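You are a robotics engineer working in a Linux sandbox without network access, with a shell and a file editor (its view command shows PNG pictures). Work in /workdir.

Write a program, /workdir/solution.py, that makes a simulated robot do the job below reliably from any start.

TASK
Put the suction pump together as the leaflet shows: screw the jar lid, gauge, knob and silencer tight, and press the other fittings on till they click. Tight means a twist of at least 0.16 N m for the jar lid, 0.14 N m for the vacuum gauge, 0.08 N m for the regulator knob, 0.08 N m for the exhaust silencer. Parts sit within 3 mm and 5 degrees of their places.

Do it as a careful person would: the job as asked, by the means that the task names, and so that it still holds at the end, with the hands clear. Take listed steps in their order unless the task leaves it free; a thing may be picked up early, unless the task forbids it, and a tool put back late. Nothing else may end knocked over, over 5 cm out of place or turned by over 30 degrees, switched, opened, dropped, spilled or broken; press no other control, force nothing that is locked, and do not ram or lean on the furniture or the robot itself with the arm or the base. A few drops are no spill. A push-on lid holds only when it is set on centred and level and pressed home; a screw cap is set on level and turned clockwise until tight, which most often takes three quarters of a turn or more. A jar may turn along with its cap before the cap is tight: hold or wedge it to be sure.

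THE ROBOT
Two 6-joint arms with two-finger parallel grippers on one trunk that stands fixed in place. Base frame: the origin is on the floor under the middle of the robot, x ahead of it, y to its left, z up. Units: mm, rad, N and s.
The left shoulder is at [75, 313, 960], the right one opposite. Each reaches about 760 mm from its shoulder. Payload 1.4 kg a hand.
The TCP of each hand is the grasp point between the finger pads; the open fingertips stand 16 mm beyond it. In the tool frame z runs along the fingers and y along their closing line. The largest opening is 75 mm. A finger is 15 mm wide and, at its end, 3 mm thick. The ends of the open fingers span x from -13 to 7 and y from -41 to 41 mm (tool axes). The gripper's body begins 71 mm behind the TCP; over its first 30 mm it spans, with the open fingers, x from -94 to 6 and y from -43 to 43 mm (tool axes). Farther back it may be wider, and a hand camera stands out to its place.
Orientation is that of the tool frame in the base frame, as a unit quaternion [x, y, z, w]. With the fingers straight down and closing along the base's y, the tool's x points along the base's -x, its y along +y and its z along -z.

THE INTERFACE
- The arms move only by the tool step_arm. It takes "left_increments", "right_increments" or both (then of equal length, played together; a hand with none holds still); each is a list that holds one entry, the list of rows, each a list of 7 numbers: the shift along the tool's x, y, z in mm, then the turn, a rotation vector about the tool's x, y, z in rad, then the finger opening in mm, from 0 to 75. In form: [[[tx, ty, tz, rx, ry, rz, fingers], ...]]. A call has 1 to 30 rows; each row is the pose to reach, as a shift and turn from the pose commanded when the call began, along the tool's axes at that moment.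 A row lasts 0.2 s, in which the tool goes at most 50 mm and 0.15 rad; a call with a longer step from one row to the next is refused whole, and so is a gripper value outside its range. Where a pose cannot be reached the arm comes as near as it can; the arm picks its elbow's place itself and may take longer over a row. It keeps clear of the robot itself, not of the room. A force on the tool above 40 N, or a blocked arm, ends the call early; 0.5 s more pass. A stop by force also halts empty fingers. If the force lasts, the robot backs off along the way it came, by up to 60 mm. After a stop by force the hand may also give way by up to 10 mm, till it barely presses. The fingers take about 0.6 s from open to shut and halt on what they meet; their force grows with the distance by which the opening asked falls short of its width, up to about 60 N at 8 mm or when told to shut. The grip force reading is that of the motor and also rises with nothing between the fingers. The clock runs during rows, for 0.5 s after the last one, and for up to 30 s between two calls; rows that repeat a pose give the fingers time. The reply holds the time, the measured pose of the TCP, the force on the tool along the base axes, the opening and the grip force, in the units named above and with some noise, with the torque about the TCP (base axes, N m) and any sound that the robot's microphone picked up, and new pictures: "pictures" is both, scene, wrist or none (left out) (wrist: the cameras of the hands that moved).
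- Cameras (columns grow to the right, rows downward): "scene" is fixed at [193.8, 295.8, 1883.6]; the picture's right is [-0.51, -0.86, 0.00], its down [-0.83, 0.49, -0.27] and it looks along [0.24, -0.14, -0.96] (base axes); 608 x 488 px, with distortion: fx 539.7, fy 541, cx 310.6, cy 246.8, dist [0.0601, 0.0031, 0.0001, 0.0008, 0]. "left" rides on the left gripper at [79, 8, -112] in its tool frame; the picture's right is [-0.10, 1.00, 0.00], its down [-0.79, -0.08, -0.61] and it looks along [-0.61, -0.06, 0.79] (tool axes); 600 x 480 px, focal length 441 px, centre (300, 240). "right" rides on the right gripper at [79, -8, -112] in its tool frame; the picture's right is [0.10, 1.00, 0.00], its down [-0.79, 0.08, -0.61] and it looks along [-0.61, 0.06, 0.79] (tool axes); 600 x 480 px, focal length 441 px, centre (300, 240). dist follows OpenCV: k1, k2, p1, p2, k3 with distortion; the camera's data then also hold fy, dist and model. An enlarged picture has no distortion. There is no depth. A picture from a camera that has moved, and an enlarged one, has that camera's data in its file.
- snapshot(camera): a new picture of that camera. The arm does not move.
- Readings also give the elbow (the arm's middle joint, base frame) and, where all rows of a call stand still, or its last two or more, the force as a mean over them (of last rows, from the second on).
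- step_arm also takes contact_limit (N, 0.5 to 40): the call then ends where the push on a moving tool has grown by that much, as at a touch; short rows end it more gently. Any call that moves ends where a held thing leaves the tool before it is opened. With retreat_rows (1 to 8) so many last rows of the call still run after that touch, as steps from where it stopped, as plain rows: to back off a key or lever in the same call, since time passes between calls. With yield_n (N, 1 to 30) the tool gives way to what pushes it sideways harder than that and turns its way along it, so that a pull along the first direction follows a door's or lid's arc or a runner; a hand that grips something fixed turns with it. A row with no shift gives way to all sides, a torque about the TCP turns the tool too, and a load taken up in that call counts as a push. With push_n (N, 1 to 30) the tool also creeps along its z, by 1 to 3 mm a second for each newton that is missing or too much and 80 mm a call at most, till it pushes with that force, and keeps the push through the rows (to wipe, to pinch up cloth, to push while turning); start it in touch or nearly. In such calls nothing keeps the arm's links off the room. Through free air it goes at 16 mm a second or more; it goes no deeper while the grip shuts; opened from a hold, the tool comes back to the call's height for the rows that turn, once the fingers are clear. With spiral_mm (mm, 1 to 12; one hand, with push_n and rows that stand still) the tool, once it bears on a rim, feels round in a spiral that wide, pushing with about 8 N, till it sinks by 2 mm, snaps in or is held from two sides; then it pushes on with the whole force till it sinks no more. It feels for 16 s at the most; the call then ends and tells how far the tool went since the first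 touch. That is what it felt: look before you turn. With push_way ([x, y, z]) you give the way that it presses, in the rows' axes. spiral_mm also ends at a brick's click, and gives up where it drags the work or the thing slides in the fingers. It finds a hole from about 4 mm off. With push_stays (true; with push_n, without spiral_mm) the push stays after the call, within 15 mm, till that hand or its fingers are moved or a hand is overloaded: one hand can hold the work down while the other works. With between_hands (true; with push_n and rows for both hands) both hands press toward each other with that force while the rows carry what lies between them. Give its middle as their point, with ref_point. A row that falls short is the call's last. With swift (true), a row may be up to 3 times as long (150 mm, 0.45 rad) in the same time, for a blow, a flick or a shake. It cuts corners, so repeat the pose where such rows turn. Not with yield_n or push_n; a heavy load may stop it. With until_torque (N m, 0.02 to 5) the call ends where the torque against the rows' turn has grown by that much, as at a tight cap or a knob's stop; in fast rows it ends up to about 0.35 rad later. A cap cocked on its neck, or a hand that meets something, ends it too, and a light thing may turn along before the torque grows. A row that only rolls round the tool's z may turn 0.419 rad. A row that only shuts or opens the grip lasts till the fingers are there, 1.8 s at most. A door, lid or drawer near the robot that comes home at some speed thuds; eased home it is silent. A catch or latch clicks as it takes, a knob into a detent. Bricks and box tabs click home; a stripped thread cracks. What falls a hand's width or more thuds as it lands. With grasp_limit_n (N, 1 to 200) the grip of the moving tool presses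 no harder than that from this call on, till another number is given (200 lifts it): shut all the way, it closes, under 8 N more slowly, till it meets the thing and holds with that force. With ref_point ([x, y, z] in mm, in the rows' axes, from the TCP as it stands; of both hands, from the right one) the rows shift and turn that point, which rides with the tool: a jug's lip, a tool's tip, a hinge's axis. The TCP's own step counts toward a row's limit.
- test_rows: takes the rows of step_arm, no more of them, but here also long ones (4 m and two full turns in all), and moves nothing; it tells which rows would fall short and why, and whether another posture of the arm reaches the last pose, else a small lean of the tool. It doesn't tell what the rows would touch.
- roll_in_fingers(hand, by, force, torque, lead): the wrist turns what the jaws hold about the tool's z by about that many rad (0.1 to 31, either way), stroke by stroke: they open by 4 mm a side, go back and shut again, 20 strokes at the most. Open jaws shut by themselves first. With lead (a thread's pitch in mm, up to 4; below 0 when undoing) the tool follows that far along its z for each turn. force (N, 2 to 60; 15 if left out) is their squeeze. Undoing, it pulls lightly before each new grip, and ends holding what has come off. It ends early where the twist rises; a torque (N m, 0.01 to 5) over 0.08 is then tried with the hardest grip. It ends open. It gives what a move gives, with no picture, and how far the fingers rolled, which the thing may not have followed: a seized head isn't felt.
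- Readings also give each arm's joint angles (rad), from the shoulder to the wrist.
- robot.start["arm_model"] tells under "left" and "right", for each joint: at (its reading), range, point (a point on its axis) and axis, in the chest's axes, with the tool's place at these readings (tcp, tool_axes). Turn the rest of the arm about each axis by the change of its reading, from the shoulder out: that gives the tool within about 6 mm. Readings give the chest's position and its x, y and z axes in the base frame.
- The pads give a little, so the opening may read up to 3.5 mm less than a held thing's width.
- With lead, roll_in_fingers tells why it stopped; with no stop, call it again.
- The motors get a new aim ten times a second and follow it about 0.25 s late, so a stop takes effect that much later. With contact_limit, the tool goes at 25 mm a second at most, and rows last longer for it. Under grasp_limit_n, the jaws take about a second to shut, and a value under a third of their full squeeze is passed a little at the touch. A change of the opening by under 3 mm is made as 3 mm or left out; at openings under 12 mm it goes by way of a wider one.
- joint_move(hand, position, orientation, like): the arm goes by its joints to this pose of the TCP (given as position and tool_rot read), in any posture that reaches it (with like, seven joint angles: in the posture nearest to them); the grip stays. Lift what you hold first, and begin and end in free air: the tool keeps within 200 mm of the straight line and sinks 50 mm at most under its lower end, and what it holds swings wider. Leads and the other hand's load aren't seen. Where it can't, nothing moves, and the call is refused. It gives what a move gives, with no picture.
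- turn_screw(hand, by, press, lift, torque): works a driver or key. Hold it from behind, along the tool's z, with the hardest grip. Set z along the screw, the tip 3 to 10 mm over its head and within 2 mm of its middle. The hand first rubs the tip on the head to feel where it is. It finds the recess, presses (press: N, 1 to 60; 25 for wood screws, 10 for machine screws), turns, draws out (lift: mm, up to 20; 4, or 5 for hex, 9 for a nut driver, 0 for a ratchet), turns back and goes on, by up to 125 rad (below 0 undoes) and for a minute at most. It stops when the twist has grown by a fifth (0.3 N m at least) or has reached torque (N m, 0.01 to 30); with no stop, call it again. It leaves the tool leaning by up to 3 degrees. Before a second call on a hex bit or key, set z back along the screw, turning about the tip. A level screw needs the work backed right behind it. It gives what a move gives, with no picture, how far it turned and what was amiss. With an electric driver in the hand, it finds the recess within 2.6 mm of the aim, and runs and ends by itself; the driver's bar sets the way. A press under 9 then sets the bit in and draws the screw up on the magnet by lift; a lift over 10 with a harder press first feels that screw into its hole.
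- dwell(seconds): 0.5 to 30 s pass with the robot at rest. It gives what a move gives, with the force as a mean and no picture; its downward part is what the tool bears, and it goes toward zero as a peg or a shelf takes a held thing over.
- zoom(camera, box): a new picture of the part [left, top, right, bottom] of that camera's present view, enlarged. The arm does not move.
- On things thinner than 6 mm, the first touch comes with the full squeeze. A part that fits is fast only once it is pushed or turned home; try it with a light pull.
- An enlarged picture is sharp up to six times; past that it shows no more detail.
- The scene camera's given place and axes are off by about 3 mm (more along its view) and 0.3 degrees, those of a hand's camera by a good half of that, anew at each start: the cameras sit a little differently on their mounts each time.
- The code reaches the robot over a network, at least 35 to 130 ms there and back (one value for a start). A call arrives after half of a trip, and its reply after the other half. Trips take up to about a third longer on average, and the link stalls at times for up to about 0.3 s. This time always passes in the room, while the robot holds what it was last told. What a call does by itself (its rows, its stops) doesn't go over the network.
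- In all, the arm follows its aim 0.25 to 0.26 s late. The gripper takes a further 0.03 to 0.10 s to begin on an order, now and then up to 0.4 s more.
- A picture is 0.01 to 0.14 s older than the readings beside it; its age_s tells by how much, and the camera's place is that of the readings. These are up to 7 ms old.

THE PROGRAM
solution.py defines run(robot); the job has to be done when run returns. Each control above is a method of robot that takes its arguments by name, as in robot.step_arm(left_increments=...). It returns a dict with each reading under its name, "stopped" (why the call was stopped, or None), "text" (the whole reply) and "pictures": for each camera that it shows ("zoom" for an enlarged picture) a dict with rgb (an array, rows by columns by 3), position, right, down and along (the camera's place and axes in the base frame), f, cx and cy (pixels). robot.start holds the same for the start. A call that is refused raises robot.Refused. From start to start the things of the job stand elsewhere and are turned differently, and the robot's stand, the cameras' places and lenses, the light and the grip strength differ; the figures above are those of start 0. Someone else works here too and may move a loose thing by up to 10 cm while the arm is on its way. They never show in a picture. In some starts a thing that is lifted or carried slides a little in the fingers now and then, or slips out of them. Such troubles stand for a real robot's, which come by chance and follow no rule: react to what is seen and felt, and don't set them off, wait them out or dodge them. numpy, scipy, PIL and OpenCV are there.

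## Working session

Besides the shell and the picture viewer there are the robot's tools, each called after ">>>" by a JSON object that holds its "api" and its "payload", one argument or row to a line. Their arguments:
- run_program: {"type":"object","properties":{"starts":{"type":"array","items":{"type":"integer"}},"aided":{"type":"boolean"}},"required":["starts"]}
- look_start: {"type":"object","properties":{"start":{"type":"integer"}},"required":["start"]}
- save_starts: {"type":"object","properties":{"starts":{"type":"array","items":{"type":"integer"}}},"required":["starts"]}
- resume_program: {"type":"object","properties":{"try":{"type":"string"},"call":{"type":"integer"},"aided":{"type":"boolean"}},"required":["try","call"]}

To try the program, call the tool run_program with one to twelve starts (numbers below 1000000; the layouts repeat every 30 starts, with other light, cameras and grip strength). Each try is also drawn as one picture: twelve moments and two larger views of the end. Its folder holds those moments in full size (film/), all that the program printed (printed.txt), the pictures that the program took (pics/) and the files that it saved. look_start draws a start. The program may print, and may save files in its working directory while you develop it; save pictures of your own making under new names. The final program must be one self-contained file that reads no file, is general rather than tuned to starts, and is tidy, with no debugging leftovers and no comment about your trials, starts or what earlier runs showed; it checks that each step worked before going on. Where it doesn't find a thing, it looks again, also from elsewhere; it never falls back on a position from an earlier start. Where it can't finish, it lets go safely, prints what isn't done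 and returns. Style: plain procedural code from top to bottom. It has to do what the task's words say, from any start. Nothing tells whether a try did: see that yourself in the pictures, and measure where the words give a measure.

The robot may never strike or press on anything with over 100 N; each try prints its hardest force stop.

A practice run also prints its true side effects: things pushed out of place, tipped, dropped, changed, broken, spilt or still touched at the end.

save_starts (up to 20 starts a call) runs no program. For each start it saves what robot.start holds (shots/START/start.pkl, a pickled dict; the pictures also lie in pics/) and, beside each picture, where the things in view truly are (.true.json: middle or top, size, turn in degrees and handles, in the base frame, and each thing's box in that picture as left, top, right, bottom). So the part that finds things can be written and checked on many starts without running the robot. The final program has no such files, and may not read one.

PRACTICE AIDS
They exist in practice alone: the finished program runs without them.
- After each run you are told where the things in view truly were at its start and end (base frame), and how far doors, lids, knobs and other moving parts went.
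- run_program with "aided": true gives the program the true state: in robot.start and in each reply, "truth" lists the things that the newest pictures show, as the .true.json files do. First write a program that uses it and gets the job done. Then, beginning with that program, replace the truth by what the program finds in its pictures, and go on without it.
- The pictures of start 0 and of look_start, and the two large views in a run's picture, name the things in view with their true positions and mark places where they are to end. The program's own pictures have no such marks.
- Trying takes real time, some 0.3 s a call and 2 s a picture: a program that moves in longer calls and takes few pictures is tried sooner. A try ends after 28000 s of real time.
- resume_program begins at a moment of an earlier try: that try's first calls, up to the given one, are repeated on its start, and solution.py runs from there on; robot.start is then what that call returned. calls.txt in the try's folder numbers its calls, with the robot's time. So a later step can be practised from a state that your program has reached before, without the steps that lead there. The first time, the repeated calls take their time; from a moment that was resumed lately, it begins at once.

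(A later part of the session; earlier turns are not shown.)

```bash
cd /workdir; cat src/a_geom.py src/b_shapes.py
```

```text
"""Assembles the suction pump with two arms, guided by models fitted to the pictures.

Poses are 4 x 4 matrices in the base frame; lengths are in mm and angles in rad.
"""
from itertools import combinations

import cv2
import numpy as np
from scipy.optimize import minimize
from scipy.spatial.transform import Rotation

# ---------------------------------------------------------------- poses and arm kinematics

HANDS = ("left", "right")
SIDE = {"left": 1, "right": -1}
OTHER = {"left": "right", "right": "left"}
JOINT_LOW = np.array([-2.583, -1.536, 0.035, -1.536, 0.035, -2.059])
JOINT_HIGH = np.array([3.019, 2.059, 3.054, 1.536, 3.107, 2.059])
WRIST_TO_TCP = np.array([44.0, 0.0, 166.3])
PAD = np.array([-1.5, 0, 8])
FLANGE = np.array([[0.0, 0, 1], [0, 1, 0], [-1, 0, 0]])
DOWN = np.diag([-1.0, 1, -1])
UP = np.array([0.0, 0, 1])


def rot_axis(k, angle):
    """The turn about the k-th axis, for one angle or an array of them."""
    i, j = (k + 1) % 3, (k + 2) % 3
    R = np.zeros(np.shape(angle) + (3, 3))
    R[..., k, k] = 1
    R[..., i, i] = R[..., j, j] = np.cos(angle)
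    R[..., j, i] = np.sin(angle)
    R[..., i, j] = -R[..., j, i]
    return R


def rot_x(angle):
    return rot_axis(0, angle)


def rot_y(angle):
    return rot_axis(1, angle)


def rot_z(angle):
    return rot_axis(2, angle)


def rot_about(vector):
    return cv2.Rodrigues(np.array(vector, float))[0]


def rot_vector(R):
    return Rotation.from_matrix(R).as_rotvec()


def swing(a, b):
    """The shortest turn from one direction to another."""
    return rot_about(unit(np.cross(a, b)) * np.arctan2(length(np.cross(a, b)), a @ b))


def pose(R=None, p=(0, 0, 0)):
    R = np.eye(3) if R is None else R
    T = np.zeros(np.broadcast_shapes(R.shape[:-2], np.shape(p)[:-1]) + (4, 4))
    T[..., :3, :3], T[..., :3, 3], T[..., 3, 3] = R, p, 1
    return T


def inverse(T):
    return np.linalg.inv(T)


def apply(T, points):
    """Points carried by one pose, or by each of a stack of poses."""
    if T.ndim > 2:
        return points @ np.swapaxes(T[..., :3, :3], -1, -2) + T[..., None, :3, 3]
    return np.asarray(points, float) @ T[:3, :3].T + T[:3, 3]


def shifted(T, shift):
    return pose(T[..., :3, :3], T[..., :3, 3] + shift)


def nudged(T, step):
    """T shifted by step[:3] and turned about its own origin by step[3:], in base axes."""
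    return pose(rot_about(step[3:]) @ T[:3, :3], T[:3, 3] + step[:3])


def difference(A, B):
    """The step that nudges B to A."""
    return np.r_[A[:3, 3] - B[:3, 3], rot_vector(A[:3, :3] @ B[:3, :3].T)]


def unit(v):
    v = np.asarray(v, float)
    return v / (np.linalg.norm(v, axis=-1, keepdims=True) + 1e-12)


def length(v):
    return float(np.linalg.norm(v))


def heading(T):
    return np.arctan2(T[1, 0], T[0, 0])


def tilt(T):
    return np.arccos(np.clip(T[2, 2], -1, 1))


def wrapped(a, period=2 * np.pi):
    return (a + period / 2) % period - period / 2


def shoulder(hand):
    return np.array([60.0, 300.0 * SIDE[hand], 960.0])


def chain(hand, q):
    """The tool's pose, and a point on and the direction of each joint's axis."""
    s = SIDE[hand]
    R1 = rot_z(-s * q[..., 0])
    R2 = R1 @ rot_y(q[..., 1])
    R3 = R2 @ rot_y(q[..., 2] - np.pi / 2)
    R4 = R3 @ rot_y(q[..., 3])
    R5 = R4 @ rot_z(s * (q[..., 4] - np.pi / 2))
    R6 = R5 @ rot_x(-s * q[..., 5]) @ FLANGE
    links = [0 * R1[..., 0], 20 * R1[..., 0], 264 * R2[..., 2], R3 @ (245, 0, 60), 74 * R4[..., 0], 0 * R1[..., 0]]
    points = shoulder(hand) + np.cumsum(np.stack(links, -2), -2)
    axes = np.stack([-s * R1[..., 2], R1[..., 1], R1[..., 1], R1[..., 1], s * R4[..., 2], -s * R5[..., 0]], -2)
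    return pose(R6, points[..., 5, :] + R6 @ WRIST_TO_TCP), points, axes


def forward(hand, q):
    return chain(hand, q)[0]


def jacobian(hand, q, point=(0, 0, 0)):
    """How each joint shifts a point of the tool, and turns the tool."""
    T, hinges, axes = chain(hand, q)
    return np.swapaxes(np.concatenate([np.cross(axes, apply(T, np.array([point])) - hinges), axes], -1), -1, -2)


def joints_for(hand, T):
    """Joint angles for one tool pose or a stack of them; NaN where the arm is too short."""
    s = SIDE[hand]
    R = T[..., :3, :3]
    w = T[..., :3, 3] - R @ WRIST_TO_TCP - shoulder(hand)
    bearing = np.arctan2(w[..., 1], w[..., 0])
    M = R @ FLANGE.T
    c, n = np.cos(bearing)[..., None], np.sin(bearing)[..., None]
    ahead, across = c * M[..., 0, :] + n * M[..., 1, :], c * M[..., 1, :] - n * M[..., 0, :]
    pitch = np.arctan2(-M[..., 2, 0], ahead[..., 0])
    r = np.hypot(w[..., 0], w[..., 1]) - 20 - 74 * np.cos(pitch)
    z = w[..., 2] + 74 * np.sin(pitch)
    upper, fore = 264, np.hypot(245, 60)
    cosine = (r * r + z * z - upper ** 2 - fore ** 2) / (2 * upper * fore)
    bend = np.arccos(np.where(np.abs(cosine) < 1, cosine, np.nan))
    q2 = np.arctan2(r, z) - np.arctan2(fore * np.sin(bend), upper + fore * np.cos(bend))
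    q3 = bend + np.arctan2(60, 245)
    q5 = np.pi / 2 + s * np.arcsin(np.clip(across[..., 0], -1, 1))
    q6 = s * np.arctan2(across[..., 2], across[..., 1])
    return np.stack([-s * bearing, q2, q3, pitch - q2 - q3 + np.pi / 2, q5, q6], -1)


# ---------------------------------------------------------------- shapes of the things

TABLE_Z = 740.0
(BARE, TEAL, CREAM, DARK, BLUE, BRASS, WHITE, GREY, GLASS, RED, ORANGE, YELLOW, GREEN, PURPLE, SKY, BRONZE, STEEL,
 BLACK, CASE) = range(19)


def loft(rings, colours):
    """A skin of quads over successive rings of points, with one colour or one for each band."""
    rings = np.array(rings, float)
    count, n = rings.shape[:2]
    beside = np.roll(rings, -1, 1)
    quads = np.stack([rings[:-1], beside[:-1], beside[1:], rings[1:]], 2).reshape(-1, 4, 3)
    normals = unit(np.cross(quads[:, 2] - quads[:, 0], quads[:, 3] - quads[:, 1]))
    colour = np.repeat(np.broadcast_to(colours, count - 1), n)
    index = np.arange(len(quads)).reshape(count - 1, n)
    faces = np.vstack([np.c_[index[1:].ravel(), index[:-1].ravel()], np.c_[np.roll(index, 1, 1).ravel(), index.ravel()]])
    sharp = ((normals[faces[:, 0]] * normals[faces[:, 1]]).sum(1) < 0.88) | (colour[faces[:, 0]] != colour[faces[:, 1]])
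    return {"quads": quads, "normals": normals, "colour": colour, "faces": faces, "sharp": sharp,
            "a": np.vstack([rings[1:-1].reshape(-1, 3), rings[:-1].reshape(-1, 3)]),
            "b": np.vstack([beside[1:-1].reshape(-1, 3), rings[1:].reshape(-1, 3)])}


def circle(radius, n):
    t = np.arange(n) * 2 * np.pi / n
    return (1 + (np.pi / n) ** 2 / 3) * radius * np.c_[np.cos(t), np.sin(t), np.zeros(n)]


def lathe(profile, colours, at=(0, 0, 0), turn=None):
    """A round body from (radius, height) pairs, listed upward along its outside."""
    n = 32 if max(r for r, _ in profile) > 11 else 20
    return loft([apply(pose(turn, at), circle(r, n) + (0, 0, z)) for r, z in profile], colours)


def slab(half_x, half_y, corner, profile, colours, at=(0, 0, 0), turn=None):
    """A box with rounded corners from (inset, height) pairs; an inset of None closes a face."""
    n = 6 if corner else 1
    t = (np.arange(4)[:, None] * np.pi / 2 + np.linspace(0, np.pi / 2, n)).ravel()
    signs = np.repeat([[1, 1], [-1, 1], [-1, -1], [1, -1]], n, 0)
    rings = []
    for inset, z in profile:
        xy = np.zeros((4 * n, 2))
        if inset is not None:
            r = max(corner - inset, 0) if corner else 0
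            xy = signs * (half_x - inset - r, half_y - inset - r) + r * np.c_[np.cos(t), np.sin(t)]
        rings.append(apply(pose(turn, at), np.c_[xy, np.full(4 * n, z)]))
    return loft(rings, colours)


def socket(outer, mouth, bore, height, colour, at):
    return lathe([(bore, 0), (outer, 0), (outer, height), (mouth, height), (bore, height - mouth + bore - 0.1),
                  (bore, 0), (outer, 0)], colour, at)


def peg(radius, height, colour, at):
    return lathe([(0, 0), (radius, 0), (radius, height - 1.8), (radius - 1.3, height), (0, height)], colour, at)


def drum(radius, low, high, x=0, y=0):
    """An upright cylinder for clearance tests: middle, half sizes and corner radius."""
    return (x, y, (low + high) / 2, radius, radius, (high - low) / 2, radius)


def block(half_x, half_y, low, high, x=0, y=0, corner=0):
    return (x, y, (low + high) / 2, half_x, half_y, (high - low) / 2, corner)


def shape(lofts, bulk):
    """The lofts are what cameras see of a thing, the bulk is what hands keep clear of."""
    starts = np.cumsum([0] + [len(piece["quads"]) for piece in lofts])
    whole = {key: np.concatenate([piece[key] for piece in lofts]) for key in lofts[0]}
    whole["faces"] = np.concatenate([piece["faces"] + start for piece, start in zip(lofts, starts)])
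    corners = np.unique(whole["quads"].reshape(-1, 3).round(2), axis=0)
    middle = (corners.min(0) + corners.max(0)) / 2
    whole.update(groups=list(zip(starts[:-1], starts[1:])), bulk=np.array(bulk, float), corners=corners, middle=middle,
                 radius=np.linalg.norm(corners - middle, axis=1).max())
    return whole


BASE, DECK = 20.3, 103.8
POCKET, HOLSTER_SOCKET, FILTER_PORT = (-87.8, 0.0, BASE), (-111.8, 54.0, BASE), (-4.8, 0.0, DECK)
KNOB_STUD, GAUGE_STUD, SILENCER_STUD = (38.1, -50.0, DECK), (102.0, -42.0, DECK), (108.0, 24.0, DECK)
HANDLE_SOCKETS = ((3.2, 59.9, DECK), (87.1, 59.9, DECK))


def pump_shape():
    lofts = [slab(134.8, 74.8, 13, [(None, 4.5), (0, 4.5), (0, 18), (2, BASE), (None, BASE)], DARK),
             slab(86.4, 74, 13, [(None, BASE), (0, BASE), (0, DECK - 4), (3.3, DECK), (None, DECK)], CREAM, (47.5, 0, 0)),
             slab(32.3, 32.3, 0, [(3.9, 0), (0, 0), (0, 34.7), (1, 34.7), (3.9, 31.7), (3.9, 0), (0, 0)], DARK, POCKET),
             socket(15.8, 14.8, 12.2, 24.7, DARK, HOLSTER_SOCKET), socket(10.7, 8.6, 6.2, 12.2, BLUE, FILTER_PORT),
             peg(3.9, 11.4, BRASS, KNOB_STUD), peg(6.1, 11.4, BRASS, GAUGE_STUD), peg(5, 11.4, BRASS, SILENCER_STUD)]
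    lofts += [socket(9.2, 8.4, 5.8, 15.1, DARK, at) for at in HANDLE_SOCKETS]
    bulk = [block(135, 75, 0, 21, corner=13), block(86.5, 74, 0, DECK, 47.6, 0, 13), block(32.3, 32.3, 0, 55, *POCKET[:2]),
            drum(16, 0, 45, *HOLSTER_SOCKET[:2]), drum(10.7, 90, 116, *FILTER_PORT[:2]), drum(4, 90, 114.5, *KNOB_STUD[:2]),
            drum(6, 90, 114.5, *GAUGE_STUD[:2]), drum(5, 90, 114.5, *SILENCER_STUD[:2])]
    return shape(lofts, bulk + [drum(9.2, 90, 119, *at[:2]) for at in HANDLE_SOCKETS])


def tray_shape(sockets, pegs):
    lofts = [slab(130, 150, 12.8, [(None, 0), (0.2, 0), (0, 11.7), (3.7, 11.7), (4, 6), (4.5, 5), (5.5, 4.3), (7, 4), (None, 4)],
                  TEAL)]
    lofts += [socket(r, r - 2.4, r - 2.8, h, TEAL, (x, y, 4)) for x, y, r, h in sockets]
    lofts += [peg(r, h, TEAL, (x, y, 4)) for x, y, r, h in pegs]
    bulk = [block(130, 150, -20, 4, corner=12)] + [drum(r, 0, 4 + h, x, y) for x, y, r, h in sockets + pegs]
    bulk += [block(2, 150, 0, 12, s * 128, 0) for s in (-1, 1)] + [block(130, 2, 0, 12, 0, s * 148) for s in (-1, 1)]
    return shape(lofts, bulk)


def pipe_shape(bend=9.5, tube=5.9):
    stations = [(0, -41.5, 20)]
    for side, angles in ((-1, np.linspace(0, np.pi / 2, 6)), (1, np.linspace(np.pi / 2, np.pi, 6))):
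        stations += [(a, side * (41.5 - bend) - bend * np.cos(a), 47.2 - tube - bend + bend * np.sin(a)) for a in angles]
    stations.append((np.pi, 41.5, 20))
    lofts = [loft([apply(pose(rot_y(a), (x, 0, z)), circle(tube, 16)) for a, x, z in stations], SKY)]
    for x, r, bore, colour in ((-41.5, 7.7, 4.2, BLUE), (41.5, 9, 5.7, WHITE)):
        lofts.append(lathe([(0, 14), (bore, 14), (bore, 2.5), (r - 1, 0), (r, 0), (r, 17), (tube + 0.3, 20), (0, 20)],
                           colour, (x, 0, 0)))
    return shape(lofts, [block(45, 6, 36, 48, corner=6), drum(7.7, 0, 19, -41.5), drum(9.2, 0, 19, 41.5),
                         drum(6, 0, 41, -41.5), drum(6, 0, 41, 41.5)])


def handle_shape():
    lofts = [slab(50.9, 8.7, 3, [(None, 51), (3, 51), (0.9, 51.9), (0, 54), (0, 62), (0.9, 64.1), (3, 65), (None, 65)], DARK)]
    lofts += [lathe([(0, 0), (4.3, 0), (5.4, 1.8), (5.4, 15.7), (7.9, 15.7), (7.9, 51)], DARK, (x, 0, 0)) for x in (-42, 42)]
    bulk = [block(51, 9, 51, 65, corner=3)] + [drum(r, low, 55, x) for x in (-42, 42) for r, low in ((5.5, 0), (8, 15))]
    return shape(lofts, bulk)


SHAPES = {
    "pump": pump_shape(),
    "jar tray": tray_shape([(85, 90, 16, 20), (85, -5, 8, 4)], [(0, -5, 19, 10), (0, -5, 12, 18), (60.3, -95, 3.2, 12)]),
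    "fittings tray": tray_shape([(-87, 100, 9.5, 15.5), (-3, 100, 9.5, 15.5), (85, 100, 7.3, 39.5), (-85, 5, 10.4, 14)],
                                [(-70.3, -100, 3.2, 14), (12.9, -100, 4.3, 14)]),
    "leaflet": shape([slab(210, 2, 0, [(None, 0), (0, 0), (0, 318), (None, 318)], WHITE, (0, -94, 2), rot_x(-0.61))],
                     [block(210, 97 - 0.35 * z, z, z + 53, 0, 0.35 * z) for z in range(0, 265, 53)]),
    "jar": shape([slab(28, 28, 0, [(None, 0), (0, 0), (0, 84), (None, 84)], GLASS),
                  lathe([(20.5, 84), (24, 84), (24, 99.3), (22, 99.3), (20.5, 98), (20.5, 84)], GLASS)],
                 [block(28, 28, 0, 84), drum(24, 70, 100)]),
    "cage": shape([lathe([(0, 0), (11, 0), (12, 1.5), (12, 30), (17, 30), (19.5, 33), (19.5, 36), (24, 36), (24, 38), (12, 38),
                          (11.9, 48), (10.5, 48), (9, 45), (9, 3), (0, 3)], WHITE)],
                  [drum(12, 0, 48), drum(19.5, 30, 38), drum(24, 36, 38)]),
    "ball": shape([lathe([(7.9 * np.sin(a), 8 - 7.9 * np.cos(a)) for a in np.linspace(0, np.pi, 13)], RED)], [drum(8, 1, 15)]),
    "gasket": shape([lathe([(14, 0), (23.8, 0), (23.8, 5), (14, 5), (14, 0), (23.8, 0)], ORANGE)], [drum(24, 0, 5)]),
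    "lid": shape([lathe([(0, 22), (24.5, 22), (24.5, 2.5), (27, 0), (29, 0), (29, 24), (27.4, 26.3), (0, 26.3)], BLUE),
                  peg(4, 13.3, WHITE, (0, 0, 26.3)), peg(4, 13.3, WHITE, (0, -20.3, 26.3))],
                 [drum(29, 0, 26), drum(4, 20, 40), drum(4, 20, 40, 0, -20)]),
    "silencer": shape([lathe([(0, 11), (5.2, 11), (5.2, 2.5), (8, 0), (10.5, 0), (10.5, 11.7), (11, 11.7), (12.5, 13.5), (12.5, 36),
                              (9.6, 40), (0, 40)], [STEEL] * 5 + [BRONZE] * 5)], [drum(10.5, 0, 20), drum(12.5, 13, 40)]),
    "knob": shape([lathe([(0, 11), (4.2, 11), (4.2, 2.5), (7, 0), (9.7, 0), (9.7, 12), (12, 12), (14, 14), (14, 25.2), (12, 28),
                          (0, 28)], GREEN)], [drum(10, 0, 20), drum(14, 12, 28)]),
    "gauge": shape([lathe([(0, 11), (6.3, 11), (6.3, 2.5), (9, 0), (11.4, 0), (11.4, 12), (19, 12), (21.8, 14.5), (21.8, 28.6),
                           (20.7, 30), (19.6, 30), (0, 30)], [BRASS] * 5 + [CASE] * 5 + [WHITE])],
                   [drum(11.4, 0, 20), drum(22, 13, 30)]),
    "elbow": shape([lathe([(0, 14), (4.2, 14), (4.2, 2.5), (6.3, 0), (7, 0), (7, 23.5), (5.3, 26), (0, 26)], YELLOW),
                    lathe([(4.5, 4), (4.5, 12), (3, 20), (0, 20)], YELLOW, (0, 0, 19), rot_x(np.pi / 2))],
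                   [drum(7, 0, 26), block(4.5, 10, 14.5, 23.5, 0, -10)]),
    "filter": shape([lathe([(0, 0), (4.7, 0), (5.9, 1.8), (5.9, 12), (22, 16.5), (22, 19.5), (22, 23.7), (22, 26.5), (7, 32),
                            (5.4, 32), (5.4, 44), (4.2, 46), (0, 46)], [WHITE] * 5 + [GREEN] + [WHITE] * 6)],
                    [drum(5.9, 0, 46), drum(14, 14, 29.5), drum(22, 16.5, 26.5)]),
    "holster": shape([lathe([(0, 0), (10.5, 0), (11.8, 1.5), (11.8, 85), (11, 85), (8.5, 82.5), (8.5, 4), (0, 4)], GREY)],
                     [drum(12, 0, 85)]),
    "pipe": pipe_shape(),
    "wand": shape([lathe([(0, 0), (2.5, 0), (3.3, 2), (3.3, 62), (7.4, 72), (7.4, 120), (3.9, 124), (2.8, 138), (0, 138)], PURPLE)],
                  [drum(3.5, 0, 138), drum(7.5, 67, 122)]),
    "handle": handle_shape(),
}
TRAYS = ("jar tray", "fittings tray")
LANDMARKS = ("pump",) + TRAYS
PARTS = ("jar", "cage", "ball", "gasket", "lid", "silencer", "knob", "gauge", "elbow", "filter", "holster", "pipe", "wand",
         "handle")


def kind(colours, fold, proof, leans=()):
    """A thing's telling colours, its symmetry about its axis (0 if round), how much outline proves it, and how it may lie."""
    rests = [np.eye(3)] + [rot_about(np.radians((*lean, 0))) for lean in leans]
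    return {"colours": np.atleast_1d(colours), "period": 2 * np.pi / fold if fold else 0, "rests": rests, "proof": proof}


KINDS = {
    "pump": kind(CREAM, 1, 0.4),
    "jar tray": kind(TEAL, 2, 0.2),
    "fittings tray": kind(TEAL, 2, 0.2),
    "jar": kind(GLASS, 4, 0.3, ((90, 0),)),
    "cage": kind(WHITE, 0, 0.36, ((71, 0), (138, 0), (180, 0))),
    "ball": kind(RED, 0, 0.25),
    "gasket": kind(ORANGE, 0, 0.25),
    "lid": kind(BLUE, 1, 0.3, ((90, 0), (-152, 0), (0, 152), (0, -152))),
    "silencer": kind(BRONZE, 0, 0.25, ((90, 0), (180, 0))),
    "knob": kind(GREEN, 0, 0.3, ((73, 0), (90, 0), (180, 0))),
    "gauge": kind((WHITE, BRASS), 0, 0.28, ((54, 0), (90, 0), (180, 0))),
    "elbow": kind(YELLOW, 1, 0.3, ((18, 88), (18, -88), (180, 0))),
    "filter": kind(WHITE, 0, 0.27, ((45, 0), (132, 0))),
    "holster": kind(GREY, 0, 0.36, ((90, 0),)),
    "pipe": kind(SKY, 1, 0.32, ((96, 0), (-96, 0))),
    "wand": kind(PURPLE, 0, 0.3, ((90, 0),)),
    "handle": kind(DARK, 2, 0.32, ((88, 0), (180, 0))),
}

# Sections of a finger from root to tip: place along the tool's z, front and back along its x, inner and outer face.
FINGER = ((-61, 7.4, -100, 3, 24), (-49, 7.4, -100, 3, 21.5), (-39, 7.4, -68, 2.5, 16.6), (-17.3, 7.9, -35, 0.7, 6.85),
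          (11.7, 6.7, -9, -0.1, 1.95), (14.0, 6.7, -4.5, -0.1, 0.9))
CAMERA_MOUNT = {hand: pose(rot_z(SIDE[hand] * 0.0975) @ rot_y(-0.6585) @ rot_z(np.pi / 2), (78, SIDE[hand] * 7.6, -112))
                for hand in HANDS}


def hand_shape(opening):
    lofts = [slab(52, 80, 0, [(None, -88), (0, -88), (0, -71), (None, -71)], BLACK, (-44, 0, 0))]
    for s in (-1, 1):
        rings = []
        for z, front, back, inner, outer in FINGER:
            low, high = sorted((s * (opening / 2 + inner), s * (opening / 2 + outer)))
            rings.append([(front, high, z), (back, high, z), (back, low, z), (front, low, z)])
        lofts.append(loft([[np.mean(rings[0], 0)] * 4] + rings + [[np.mean(rings[-1], 0)] * 4], BLACK))
        lofts.append(slab(26, 32, 0, [(None, -72), (0, -72), (0, -62), (None, -62)], BLACK, (-44 + s * 25, s * (opening / 2 - 6), 0)))
    return shape(lofts, [])
```

```bash
cd /workdir; cat src/b2_colours.py src/c_vision.py
```

```text
# For each colour class, in logarithms: red over green, blue over green and brightness, then the spreads of these.
COLOURS = np.array([
    (-0.005, 0.000, 4.45, 0.008, 0.007, 0.28),  # bare
    (-0.310, 0.040, 4.15, 0.050, 0.012, 0.30),  # teal
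    (0.030, -0.052, 4.50, 0.015, 0.014, 0.35),  # cream
    (-0.020, 0.030, 3.45, 0.025, 0.025, 0.30),  # dark
    (-0.390, 0.420, 3.85, 0.125, 0.075, 0.40),  # blue
    (0.240, -0.750, 4.05, 0.040, 0.170, 0.40),  # brass
    (0.023, 0.006, 4.65, 0.010, 0.008, 0.38),  # white
    (-0.055, 0.050, 4.00, 0.025, 0.011, 0.28),  # grey
    (-0.070, 0.058, 4.38, 0.035, 0.011, 0.17),  # glass
    (0.920, -0.080, 3.90, 0.160, 0.040, 0.30),  # red
    (0.570, -0.510, 4.10, 0.080, 0.080, 0.28),  # orange
    (0.170, -0.850, 4.13, 0.050, 0.220, 0.40),  # yellow
    (-0.570, -0.360, 3.80, 0.110, 0.075, 0.36),  # green
    (0.130, 0.400, 4.05, 0.065, 0.060, 0.28),  # purple
    (-0.180, 0.110, 4.42, 0.030, 0.018, 0.32),  # sky
    (0.300, -0.700, 4.00, 0.060, 0.170, 0.35),  # bronze
    (-0.020, 0.020, 4.30, 0.050, 0.030, 0.50),  # steel
    (-0.010, 0.010, 3.40, 0.025, 0.020, 0.27),  # black
    (-0.120, 0.025, 3.65, 0.080, 0.022, 0.35),  # case
])

# ---------------------------------------------------------------- what is known about the scene

world = {}
arms = {}

# Each arm's calibration: its joints' offsets, play and sag, the camera's place on the hand, the arm's on the trunk.
OFFSET, PLAY, SAG, MOUNT, ROOT = (slice(6 * k, 6 * k + 6) for k in range(5))
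CALIBRATION_SPREAD = np.array([0.006, 0.015, 0.02, 0.06, 0.04, 0.06] + [0.002] * 6 + [1e-6, 0.003, 0.004, 0.012, 0.012, 0.003]
                              + [2.5] * 3 + [0.003] * 3 + [12, 6, 4, 0.005, 0.012, 1e-6])
JOINT_SPREAD = np.array([0.003, 0.002, 0.002, 0.003, 0.003, 0.004])


def root_error(hand):
    root = pose(None, shoulder(hand))
    return nudged(root, arms[hand]["calibration"][ROOT]) @ inverse(root)


def mount(hand):
    return nudged(CAMERA_MOUNT[hand], arms[hand]["calibration"][MOUNT])


def weight_levers(hand, q):
    """The lever of the gripper's weight about each joint, in metres."""
    T, hinges, axes = chain(hand, q)
    return -np.cross(axes, hinges[5] + 60 * T[:3, 2] - hinges)[:, 2] / 1000


def joint_error(state):
    """True less read joint angles, for an arm as it stands or as it stood for a picture."""
    calibration = arms[state["hand"]]["calibration"]
    return calibration[OFFSET] + calibration[PLAY] * state["lag"] + calibration[SAG] * state["levers"] + state["error"]


def tool_pose(state):
    return root_error(state["hand"]) @ forward(state["hand"], state["q"] + joint_error(state))


def camera_pose(state):
    return tool_pose(state) @ mount(state["hand"])


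def put(name, T, parent=None):
    """Notes a thing's pose in the base frame, or in the frame of the hand or thing that carries it."""
    world["things"][name] = {"pose": T, "parent": parent}


def parent_of(name):
    return world["things"][name]["parent"] if name in world["things"] else None


def pose_of(name, view=None):
    if name is None:
        return np.eye(4)
    if name in HANDS:
        return tool_pose(view if view is not None and view["hand"] == name else arms[name])
    return pose_of(parent_of(name), view) @ world["things"][name]["pose"]


def middle_of(name):
    return apply(pose_of(name), SHAPES[name]["middle"])


def pass_to(name, parent):
    put(name, inverse(pose_of(parent)) @ pose_of(name), parent)


def floor_height(points):
    """The height of the table, tray floor or pump under each point."""
    height = np.full(np.shape(points)[:-1], TABLE_Z)
    for name, k in (("jar tray", 0), ("jar tray", 3), ("fittings tray", 0), ("pump", 0), ("pump", 1)):
        if name in world["things"]:
            box = SHAPES[name]["bulk"][k]
            over = (np.abs(apply(inverse(pose_of(name)), points) - box[:3])[..., :2] < box[3:5]).all(-1)
            height = np.where(over, TABLE_Z + box[2] + box[5], height)
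    return height


# ---------------------------------------------------------------- pictures and outlines


def colour_features(rgb):
    logs = np.log(rgb + 12)
    return np.stack([logs[..., 0] - logs[..., 1], logs[..., 2] - logs[..., 1], logs.mean(-1)], -1)


def likeness(features, colour, slack):
    """How well balanced pixel colours suit a colour class, from 0 to 1."""
    model = COLOURS[colour].astype(np.float32)
    return 1 / (1 + (((features - model[..., :3]) ** 2 / (model[..., 3:] ** 2 + slack ** 2)).sum(-1) / 9) ** 2)


def project(view, points):
    return points[..., :2] / np.maximum(points[..., 2:], 1) * view["f"] + view["c"]


def sample(layer, uv, outside=0):
    """Values of a picture-sized layer at the nearest pixels."""
    u, v = np.rint(uv[..., 0]).astype(int), np.rint(uv[..., 1]).astype(int)
    rows, columns = layer.shape[:2]
    inside = (u >= 3) & (v >= 3) & (u < columns - 3) & (v < rows - 3)
    return np.where(inside, layer[np.clip(v, 0, rows - 1), np.clip(u, 0, columns - 1)], outside)


def make_view(hand, picture):
    arm = arms[hand]
    view = {key: np.copy(arm[key]) for key in ("q", "lag", "levers")}
    view.update(hand=hand, error=np.zeros(6), f=picture["f"], c=np.array([picture["cx"], picture["cy"]]) - 0.5,
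                fingers=hand_shape(max(arm["opening"], 0)),
                image=cv2.GaussianBlur(picture["rgb"].astype(np.float32), (0, 0), 0.7) * arm["gain"])
    hidden = np.zeros(view["image"].shape[:2], np.uint8)
    for quad in project(view, apply(inverse(mount(hand)), view["fingers"]["quads"])):
        cv2.fillPoly(hidden, [np.rint(quad).astype(np.int32)], 1)
    view["clear"] = cv2.dilate(hidden, np.ones((9, 9), np.uint8)) == 0
    return view


def copies(views):
    """The views again, for a fit that is to leave their cameras' places as they are."""
    return [{**view, "error": view["error"].copy()} for view in views]


def balance_colours(hand, views):
    """Scales a camera's colours so that the lit table reads as a neutral 100."""
    grid = np.stack(np.meshgrid(np.arange(320, 720, 8), np.arange(-500, 600, 8), [TABLE_Z]), -1).reshape(-1, 3)
    pixels = []
    for view in views:
        uv = project(view, apply(inverse(camera_pose(view)), grid))
        u, v = np.rint(uv[sample(view["clear"], uv, False)]).astype(int).T
        pixels.append(view["image"][v, u])
    pixels = np.concatenate(pixels)
    features = colour_features(pixels)
    kept = (np.abs(features[:, :2]).max(1) < 0.28) & (features[:, 2] > np.percentile(features[:, 2], 40))
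    for reach in (0.1, 0.06, 0.04):
        kept &= np.linalg.norm(features[:, :2] - np.median(features[kept, :2], 0), axis=1) < reach
    gain = (100 / np.percentile(pixels[kept], 60, axis=0)).astype(np.float32)
    arms[hand]["gain"] = arms[hand]["gain"] * gain
    for view in views:
        view["image"] *= gain


def solids_in(view, without=()):
    """The known things as (shape, pose) in a view's camera frame."""
    to_camera = inverse(camera_pose(view))
    solids = [(SHAPES[name], to_camera @ pose_of(name, view)) for name in world["things"] if name not in without]
    other = OTHER[view["hand"]]
    return solids + ([(hand_shape(arms[other]["opening"]), to_camera @ pose_of(other))] if held_by(other) else [])


def cast(solids, rays):
    """Depth, colour class and surface normal of what each ray meets first; near ties go to the first solid."""
    depth, colour, normal = np.full(len(rays), 1e9), np.full(len(rays), BARE), np.zeros((len(rays), 3))
    directions = unit(rays)
    for number, (solid, T) in enumerate(solids):
        near = np.flatnonzero(np.linalg.norm(np.cross(directions, apply(T, solid["middle"])), axis=1) < solid["radius"])
        if not len(near):
            continue
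        quads, normals = apply(T, solid["quads"]), solid["normals"] @ T[:3, :3].T
        planes = (normals * quads[:, 0]).sum(1)
        for first, last in solid["groups"]:
            corners, chosen = quads[first:last].reshape(-1, 3), near
            if corners[:, 2].min() > 5:
                flat = corners[:, :2] / corners[:, 2:]
                chosen = near[((rays[near, :2] >= flat.min(0)) & (rays[near, :2] <= flat.max(0))).all(1)]
            if not len(chosen):
                continue
            faces = first + np.flatnonzero(planes[first:last] < 0)
            sides = np.cross(quads[faces], np.roll(quads[faces], -1, 1))
            within = rays[chosen] @ sides[:, 0].T <= 1e-9
            for k in (1, 2, 3):
                within &= rays[chosen] @ sides[:, k].T <= 1e-9
            ray, face = np.nonzero(within)
            ray, face = chosen[ray], faces[face]
            reach = planes[face] / ((normals[face] * rays[ray]).sum(1) - 1e-12) + 2.5 * (number > 0)
            order = np.argsort(-reach)
            order = order[(reach[order] > 5) & (reach[order] < depth[ray[order]])]
            ray, face = ray[order], face[order]
            depth[ray], colour[ray], normal[ray] = reach[order], solid["colour"][face], normals[face]
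    return depth, colour, normal


def outline(view, solid, T, others, spacing=3.0, masked=True):
    """Points on the visible edges of a shape at pose T in the camera frame, with the colours on their two sides."""
    facing = ((inverse(T)[:3, 3] - solid["quads"][:, 0]) * solid["normals"]).sum(1) > 0
    first, second = facing[solid["faces"]].T
    a, b = apply(T, solid["a"]), apply(T, solid["b"])
    edge = np.flatnonzero(((first != second) | (first & second & solid["sharp"])) & (a[:, 2] > 20) & (b[:, 2] > 20))
    along = project(view, b[edge]) - project(view, a[edge])
    spans = np.minimum(np.linalg.norm(along, axis=1), 1500) + 1e-9
    ends = np.cumsum(spans)
    marks = np.arange(spacing / 2, spans.sum() - 1e-6, spacing)
    k = np.searchsorted(ends, marks)
    edge, share = edge[k], 1 - (ends[k] - marks) / spans[k]
    points = a[edge] + (b[edge] - a[edge]) * share[:, None]
    line = {"edge": edge, "share": share, "points": points, "uv": project(view, points),
            "out": unit(along[k, ::-1] * (-1, 1)) * np.where(first[edge], 1, -1)[:, None],
            "face": np.where(first[edge], solid["faces"][edge, 0], solid["faces"][edge, 1])}
    kept = sample(view["clear"] | (not masked), line["uv"], False)
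    line = {key: value[kept] for key, value in line.items()}
    rays = line["points"] / line["points"][:, 2:]
    rays[:, :2] += line["out"] * 1e-5
    depth, line["outer"], normal = cast([(solid, T)] + others, rays)
    line["inner"] = solid["colour"][line["face"]]
    up = camera_pose(view)[2, :3]
    slope = np.where(depth < 1e9, normal @ up, 1) - solid["normals"][line["face"]] @ T[:3, :3].T @ up
    kept = (depth > line["points"][:, 2] - 0.5) & ((line["inner"] != line["outer"]) | (np.abs(slope) > 0.5))
    return {key: value[kept] for key, value in line.items()}


def edge_candidates(view, line, reach):
    """Offsets of picture edges across each outline point, weighted by contrast and by the colours beside them."""
    steps = np.arange(-reach - 3, reach + 4)
    profile = 0
    for aside in (-1.3, 0, 1.3):
        uv = (line["uv"] + aside * line["out"][:, ::-1] * (1, -1))[:, None] + line["out"][:, None] * steps[:, None]
        profile = profile + cv2.remap(view["image"], uv.astype(np.float32), None, cv2.INTER_LINEAR,
                                      borderMode=cv2.BORDER_REPLICATE) / 3
    slope = np.linalg.norm(profile[:, 3:-1] - profile[:, 1:-3], axis=2)
    before, here, after = slope[:, :-2], slope[:, 1:-1], slope[:, 2:]
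    peak = (here >= before) & (here > after)
    offsets = steps[3:-3] + np.where(peak, (before - after) / (2 * (before + after - 2 * here) - 1e-9), 0)
    contrast = here / (profile[:, 3:-3].mean(2) + 20)
    features = colour_features(profile)
    inner, outer = (likeness(features, line[side][:, None], 0.025) for side in ("inner", "outer"))
    suits = np.maximum(inner[:, :-6], inner[:, 1:-5]) * (0.3 + 0.7 * np.maximum(outer[:, 5:-1], outer[:, 6:]))
    return offsets, peak * suits * contrast ** 3 / (contrast ** 3 + 0.11 ** 3)


# ---------------------------------------------------------------- fitting shapes to pictures

RESTING = (100, 100, 0.3, 0.004, 0.004, 1.0)
LEANING = (10, 10, 2, 0.04, 0.04, 0.3)
TUMBLED = (10, 10, 10, 0.3, 0.3, 0.5)
STANDING = (30, 30, 0.05, 0.0002, 0.0002, 0.1)
SETTLED = (2.0, 2.0, 0.05, 0.0002, 0.0002, 0.015)
FIXED = (0.01, 0.01, 0.01, 0.0001, 0.0001, 0.0001)
WIDEST = (40, 24, 15, 9, 5, 3, 1.6, 1)
WIDE, MEDIUM, NARROW = WIDEST[1:], WIDEST[3:], WIDEST[5:]


def leverage(points, pulls, axes, origin):
    """How the edge offsets change with a shift along given axes and a turn about them at an origin."""
    return np.c_[pulls @ axes, np.cross(points - origin, pulls) @ axes]


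def sensitivities(view, name, line, calibrate):
    """For each unknown that moves this outline in this view, how it does so."""
    hand, camera, inside = view["hand"], camera_pose(view), line["points"]
    pulls = np.c_[line["out"], -(line["out"] * inside[:, :2]).sum(1) / inside[:, 2]] * view["f"] / inside[:, 2:]
    points, pulls = apply(camera, inside), pulls @ camera[:3, :3].T
    effects = {}
    while name in world["things"]:
        effects[name] = leverage(points, pulls, pose_of(parent_of(name), view)[:3, :3],
                                 apply(pose_of(name, view), SHAPES[name]["middle"]))
        name = parent_of(name)
    _, hinges, axes = chain(hand, view["q"] + joint_error(view))
    joints = -(np.cross(points[:, None] - apply(root_error(hand), hinges), pulls[:, None]) * axes).sum(2) * (name != hand)
    effects[id(view["error"])] = joints
    if calibrate:
        effects[hand] = np.c_[joints, joints * view["lag"], joints * view["levers"],
                              -leverage(points, pulls, tool_pose(view)[:3, :3], camera[:3, 3]),
                              -leverage(points, pulls, np.eye(3), shoulder(hand)) * (name != hand)]
    return effects


def fit(views, spreads, blurs=MEDIUM, calibrate=False, steady=False):
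    """Moves the named things, each within its spread, and the cameras until outlines and pictures agree.

    Returns for each thing the share of its outline that the pictures bear out, and the number of points in view.
    """
    if not views:
        return {name: (0, 0) for name in spreads}
    priors = {**spreads, **{id(view["error"]): JOINT_SPREAD / (8 if steady else 1) for view in views}}
    values = {**{name: np.zeros(6) for name in spreads}, **{id(view["error"]): view["error"] for view in views}}
    if calibrate:
        priors.update({hand: CALIBRATION_SPREAD for hand in HANDS})
        values.update({hand: arms[hand]["calibration"] for hand in HANDS})
    ends = np.cumsum([len(spread) for spread in priors.values()])
    slots = {key: np.arange(end - len(priors[key]), end) for key, end in zip(priors, ends)}
    stiffness = 1 / np.concatenate(list(priors.values())) ** 2
    begun = {name: world["things"][name]["pose"] @ pose(None, SHAPES[name]["middle"]) for name in spreads}
    origin = np.concatenate([values[key] for key in priors]) * steady
    support = {}
    for blur in blurs:
        blocks = []
        for view in views:
            to_camera = inverse(camera_pose(view))
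            lines = {name: outline(view, SHAPES[name], to_camera @ pose_of(name, view), solids_in(view, [name]),
                                   3 if name in PARTS else 5 + blur / 2) for name in spreads}
            if calibrate:
                line = outline(view, view["fingers"], inverse(mount(view["hand"])), [], 8, masked=False)
                tips = (apply(mount(view["hand"]), line["points"])[:, 2] > -30) & (line["outer"] != BLACK)
                lines[view["hand"]] = {key: value[tips] for key, value in line.items()}
            for name, line in lines.items():
                if len(line["uv"]) > 3:
                    effects = {key: effect for key, effect in sensitivities(view, name, line, calibrate).items() if key in slots}
                    blocks.append((name, np.concatenate([slots[key] for key in effects]), np.hstack(list(effects.values())),
                                   *edge_candidates(view, line, int(2.2 * blur + 2))))
        present, step = np.concatenate([values[key] for key in priors]) - origin, np.zeros(ends[-1])
        for _ in range(5):
            normal, right = np.diag(stiffness), -stiffness * present
            support = {name: [np.zeros(0)] for name in priors}
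            for name, slot, effect, offsets, weights in blocks:
                pull = weights * np.exp(-0.5 * ((offsets - (effect @ step[slot])[:, None]) / blur) ** 2)
                total = pull.sum(1) + 1e-9
                trust = total / (total + 0.2) / (1 + 0.5 * blur ** 2)
                normal[np.ix_(slot, slot)] += effect.T @ (effect * trust[:, None])
                right[slot] += effect.T @ (trust * (pull * offsets).sum(1) / total)
                support[name].append(pull.max(1))
            step = np.linalg.solve(normal, right)
        for key, slot in slots.items():
            values[key] += step[slot]
        for name, T in begun.items():
            moved = nudged(T, values[name])
            if name in PARTS and not KINDS[name]["period"]:
                moved[:3, :3] = T[:3, :3] if name == "ball" else swing(T[:3, 2], moved[:3, 2]) @ T[:3, :3]
            world["things"][name]["pose"] = moved @ pose(None, -SHAPES[name]["middle"])
    support = {name: np.concatenate(support[name]) for name in spreads}
    return {name: (borne.sum() / (len(borne) + 3), len(borne)) for name, borne in support.items()}


# ---------------------------------------------------------------- searching for things


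def unclaimed(view, without):
    """The pixels that neither the fingers nor known things cover."""
    mask = view["clear"].astype(np.uint8)
    for solid, T in solids_in(view, without):
        for first, last in solid["groups"]:
            corners = apply(T, solid["quads"][first:last, 0])
            if corners[:, 2].min() > 20:
                cv2.fillConvexPoly(mask, cv2.convexHull(np.rint(project(view, corners)).astype(np.int32)), 0)
    return mask


def evidence(view, name):
    """For each colour of a thing, a picture that is positive where it shows, negative where not and 0 where hidden."""
    features = colour_features(cv2.GaussianBlur(view["image"], (0, 0), 1.2))
    open_to_view = unclaimed(view, TRAYS + (name,))
    ground = {colour: likeness(features, colour, 0.004) for colour in (BARE, TEAL)}
    layers = {}
    for colour in set(SHAPES[name]["colour"]):
        own = likeness(features, colour, 0.004)
        rival = sum(value for other, value in ground.items() if other != colour)
        layers[colour] = (own / (own + rival + 0.2) - 0.42) * open_to_view
    return layers


def work_area(points, border):
    """Whether points lie among the trays and the pump, or within a border beside or behind them."""
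    corners = np.concatenate([apply(pose_of(name), SHAPES[name]["corners"]) for name in LANDMARKS])[:, :2]
    ways = circle(1, 48)[:, :2]
    limits = (corners @ ways.T).max(0) + border * np.clip(1.2 + ways[:, 0], 0, 1)
    inside = (points[..., :2] @ ways.T < limits).all(-1)
    if "leaflet" in world["things"]:
        local = apply(inverse(pose_of("leaflet")), points)
        inside &= (np.abs(local[..., 0]) > 215) | (local[..., 1] < -100)
    return inside


def resting_pose(name, R, place):
    """A thing's pose when it lies turned by R with its middle over a place."""
    solid = SHAPES[name]
    height = floor_height(np.r_[place[:2], 0]) - (solid["corners"] @ R[2]).min() if name in PARTS else TABLE_Z
    return pose(R, np.r_[place[:2] - (R @ solid["middle"])[:2], height])


def telling_colour(name, R):
    """The first of a thing's telling colours that shows from above when it is turned by R."""
    solid = SHAPES[name]
    return max(KINDS[name]["colours"], key=lambda colour: (solid["normals"][solid["colour"] == colour] @ R[2]).max() > 0.3)


def coverage(view, layers, name, T, shifts):
    """For each shift of a thing from pose T, how much more its colours show within its outline than around it."""
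    solid, to_camera = SHAPES[name], inverse(camera_pose(view))
    middle = apply(to_camera @ T, solid["middle"])
    span = np.linspace(-1.1, 1.1, 19) * solid["radius"] / middle[2]
    rays = np.stack(np.meshgrid(span, span, [0]), -1).reshape(-1, 3) + middle / middle[2]
    depth, colour, _ = cast([(solid, to_camera @ T)], rays)
    around = colour == BARE
    uv = project(view, rays * np.where(around, middle[2], depth)[:, None] + (shifts @ to_camera[:3, :3].T)[:, None])
    within = sum(sample(layer, uv[:, colour == c]).sum(1) for c, layer in layers.items())
    return within - 0.5 * (~around).sum() * sample(layers[telling_colour(name, T[:3, :3])], uv[:, around][:, ::3]).mean(1)


def best_views(views, point, count):
    """The nearest views in which a point is not behind the fingers."""
    seen = [(view, apply(inverse(camera_pose(view)), point)) for view in views]
    seen = [(view, inside) for view, inside in seen if inside[2] > 50 and sample(view["clear"], project(view, inside), False)]
    return [view for view, inside in sorted(seen, key=lambda item: length(item[1]))[:count]]


def guesses(name, views):
    """Likely poses of a thing, best first, from where its colours lie in the views."""
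    solid, kind = SHAPES[name], KINDS[name]
    layers = {id(view): evidence(view, name) for view in views}
    cells = np.stack(np.meshgrid(np.arange(130, 900, 5.0), np.arange(-620, 760, 5.0), [0]), -1)[:, :, 0]
    floor, allowed = (floor_height(cells), work_area(cells, 130)) if name in PARTS else (TABLE_Z, 1)
    span = np.linspace(-1, 1, 13) * (6 + 0.4 * solid["radius"])
    shifts = np.stack(np.meshgrid(span, span, [0]), -1).reshape(-1, 3)
    found = []
    for R in kind["rests"]:
        colour = telling_colour(name, R)
        core = R @ solid["quads"][solid["colour"] == colour].mean((0, 1))
        cells[..., 2] = floor + core[2] - (solid["corners"] @ R[2]).min()
        votes = [sample(layers[id(view)][colour], project(view, apply(inverse(camera_pose(view)), cells))) for view in views]
        votes = (np.sum(votes, 0) - 0.4) / (np.count_nonzero(votes, 0) + 1)
        spot, around = (cv2.GaussianBlur(np.maximum(votes + 0.25, 0) ** 2, (0, 0), solid["radius"] / k) for k in (14, 5))
        votes = (spot - 0.7 * around) * allowed
        period = 2 * np.pi if R[2, 2] < 0.999 else kind["period"]
        yaws = np.linspace(0, period, int(period * min(solid["radius"], 70) / 12) + 1, endpoint=False)
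        for _ in range(5 if colour == WHITE else 3):
            if votes.max() < 0.002:
                break
            peak = cells.reshape(-1, 3)[votes.argmax()].copy()
            votes[(np.linalg.norm((cells - peak)[..., :2], axis=2) < solid["radius"] + 10) | (votes < votes.max() / 8)] = 0
            near = best_views(views, peak, 4 if name in PARTS else 12)
            trials = [resting_pose(name, rot_z(yaw) @ R, peak - rot_z(yaw) @ (core - R @ solid["middle"])) for yaw in yaws]
            scores = np.array([sum((coverage(view, layers[id(view)], name, T, shifts) for view in near), np.zeros(len(shifts)))
                               for T in trials]) / (len(near) + 1)
            best = scores.max(1)
            tops = np.flatnonzero((best >= np.roll(best, 1)) & (best >= np.roll(best, -1)) & (best > 0))
            found += [(best[k], shifted(trials[k], shifts[scores[k].argmax()])) for k in tops[np.argsort(-best[tops])[:2]]]
    return [T for score, T in sorted(found, key=lambda item: -item[0]) if score > 0.25 * max(score for score, _ in found)]


def best_of(name, poses, views, spread, blurs):
    """Fits a thing from each of several poses and keeps the best result. Returns how well that fits."""
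    parent, results = parent_of(name), []
    for T in poses:
        put(name, inverse(pose_of(parent)) @ T, parent)
        share = fit(copies(views), {name: spread}, blurs, steady=True)[name][0]
        results.append((share, world["things"][name]["pose"]))
    share, T = max(results, key=lambda result: result[0])
    put(name, T, parent)
    return share


def locate(name, views):
    """Fits a loose part from about the right pose; it leans only if that fits better. Returns how well it fits."""
    views = copies(best_views(views, middle_of(name), 4))
    share, count = fit(views, {name: RESTING}, steady=True)[name]
    resting = pose_of(name)
    leaning = fit(views, {name: LEANING}, NARROW, steady=True)[name][0] if len(views) > 1 and share > 0.15 else 0
    if leaning < share + (0 if name in ("pipe", "handle") else 0.12):
        put(name, resting)
    return max(share, leaning) * count / (count + 10)


def find(name, views, fallen=False):
    """Searches the views for a loose part and notes where it is; a fallen one may lie anyhow. Returns whether it was found."""
    world["things"].pop(name, None)
    results = []
    for T in guesses(name, views)[:12]:
        put(name, T)
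        trials = [(locate(name, views), pose_of(name))]
        near = best_views(views, middle_of(name), 4)
        if fallen and len(near) > 2 and trials[0][0] > 0.08:
            trials.append((best_of(name, [T, pose_of(name)], near, TUMBLED, WIDE) - 0.08, pose_of(name)))
        del world["things"][name]
        results += [(share, T) for share, T in trials if clearance(np.c_[[apply(T, SHAPES[name]["middle"])], 0], TRAYS) > 5]
        if len(results) > 2 + 4 * fallen and max(share for share, _ in results) > KINDS[name]["proof"] + 0.15:
            break
    share, T = max(results, key=lambda item: item[0], default=(0, None))
    if share > KINDS[name]["proof"]:
        put(name, T)
    return name in world["things"]
```

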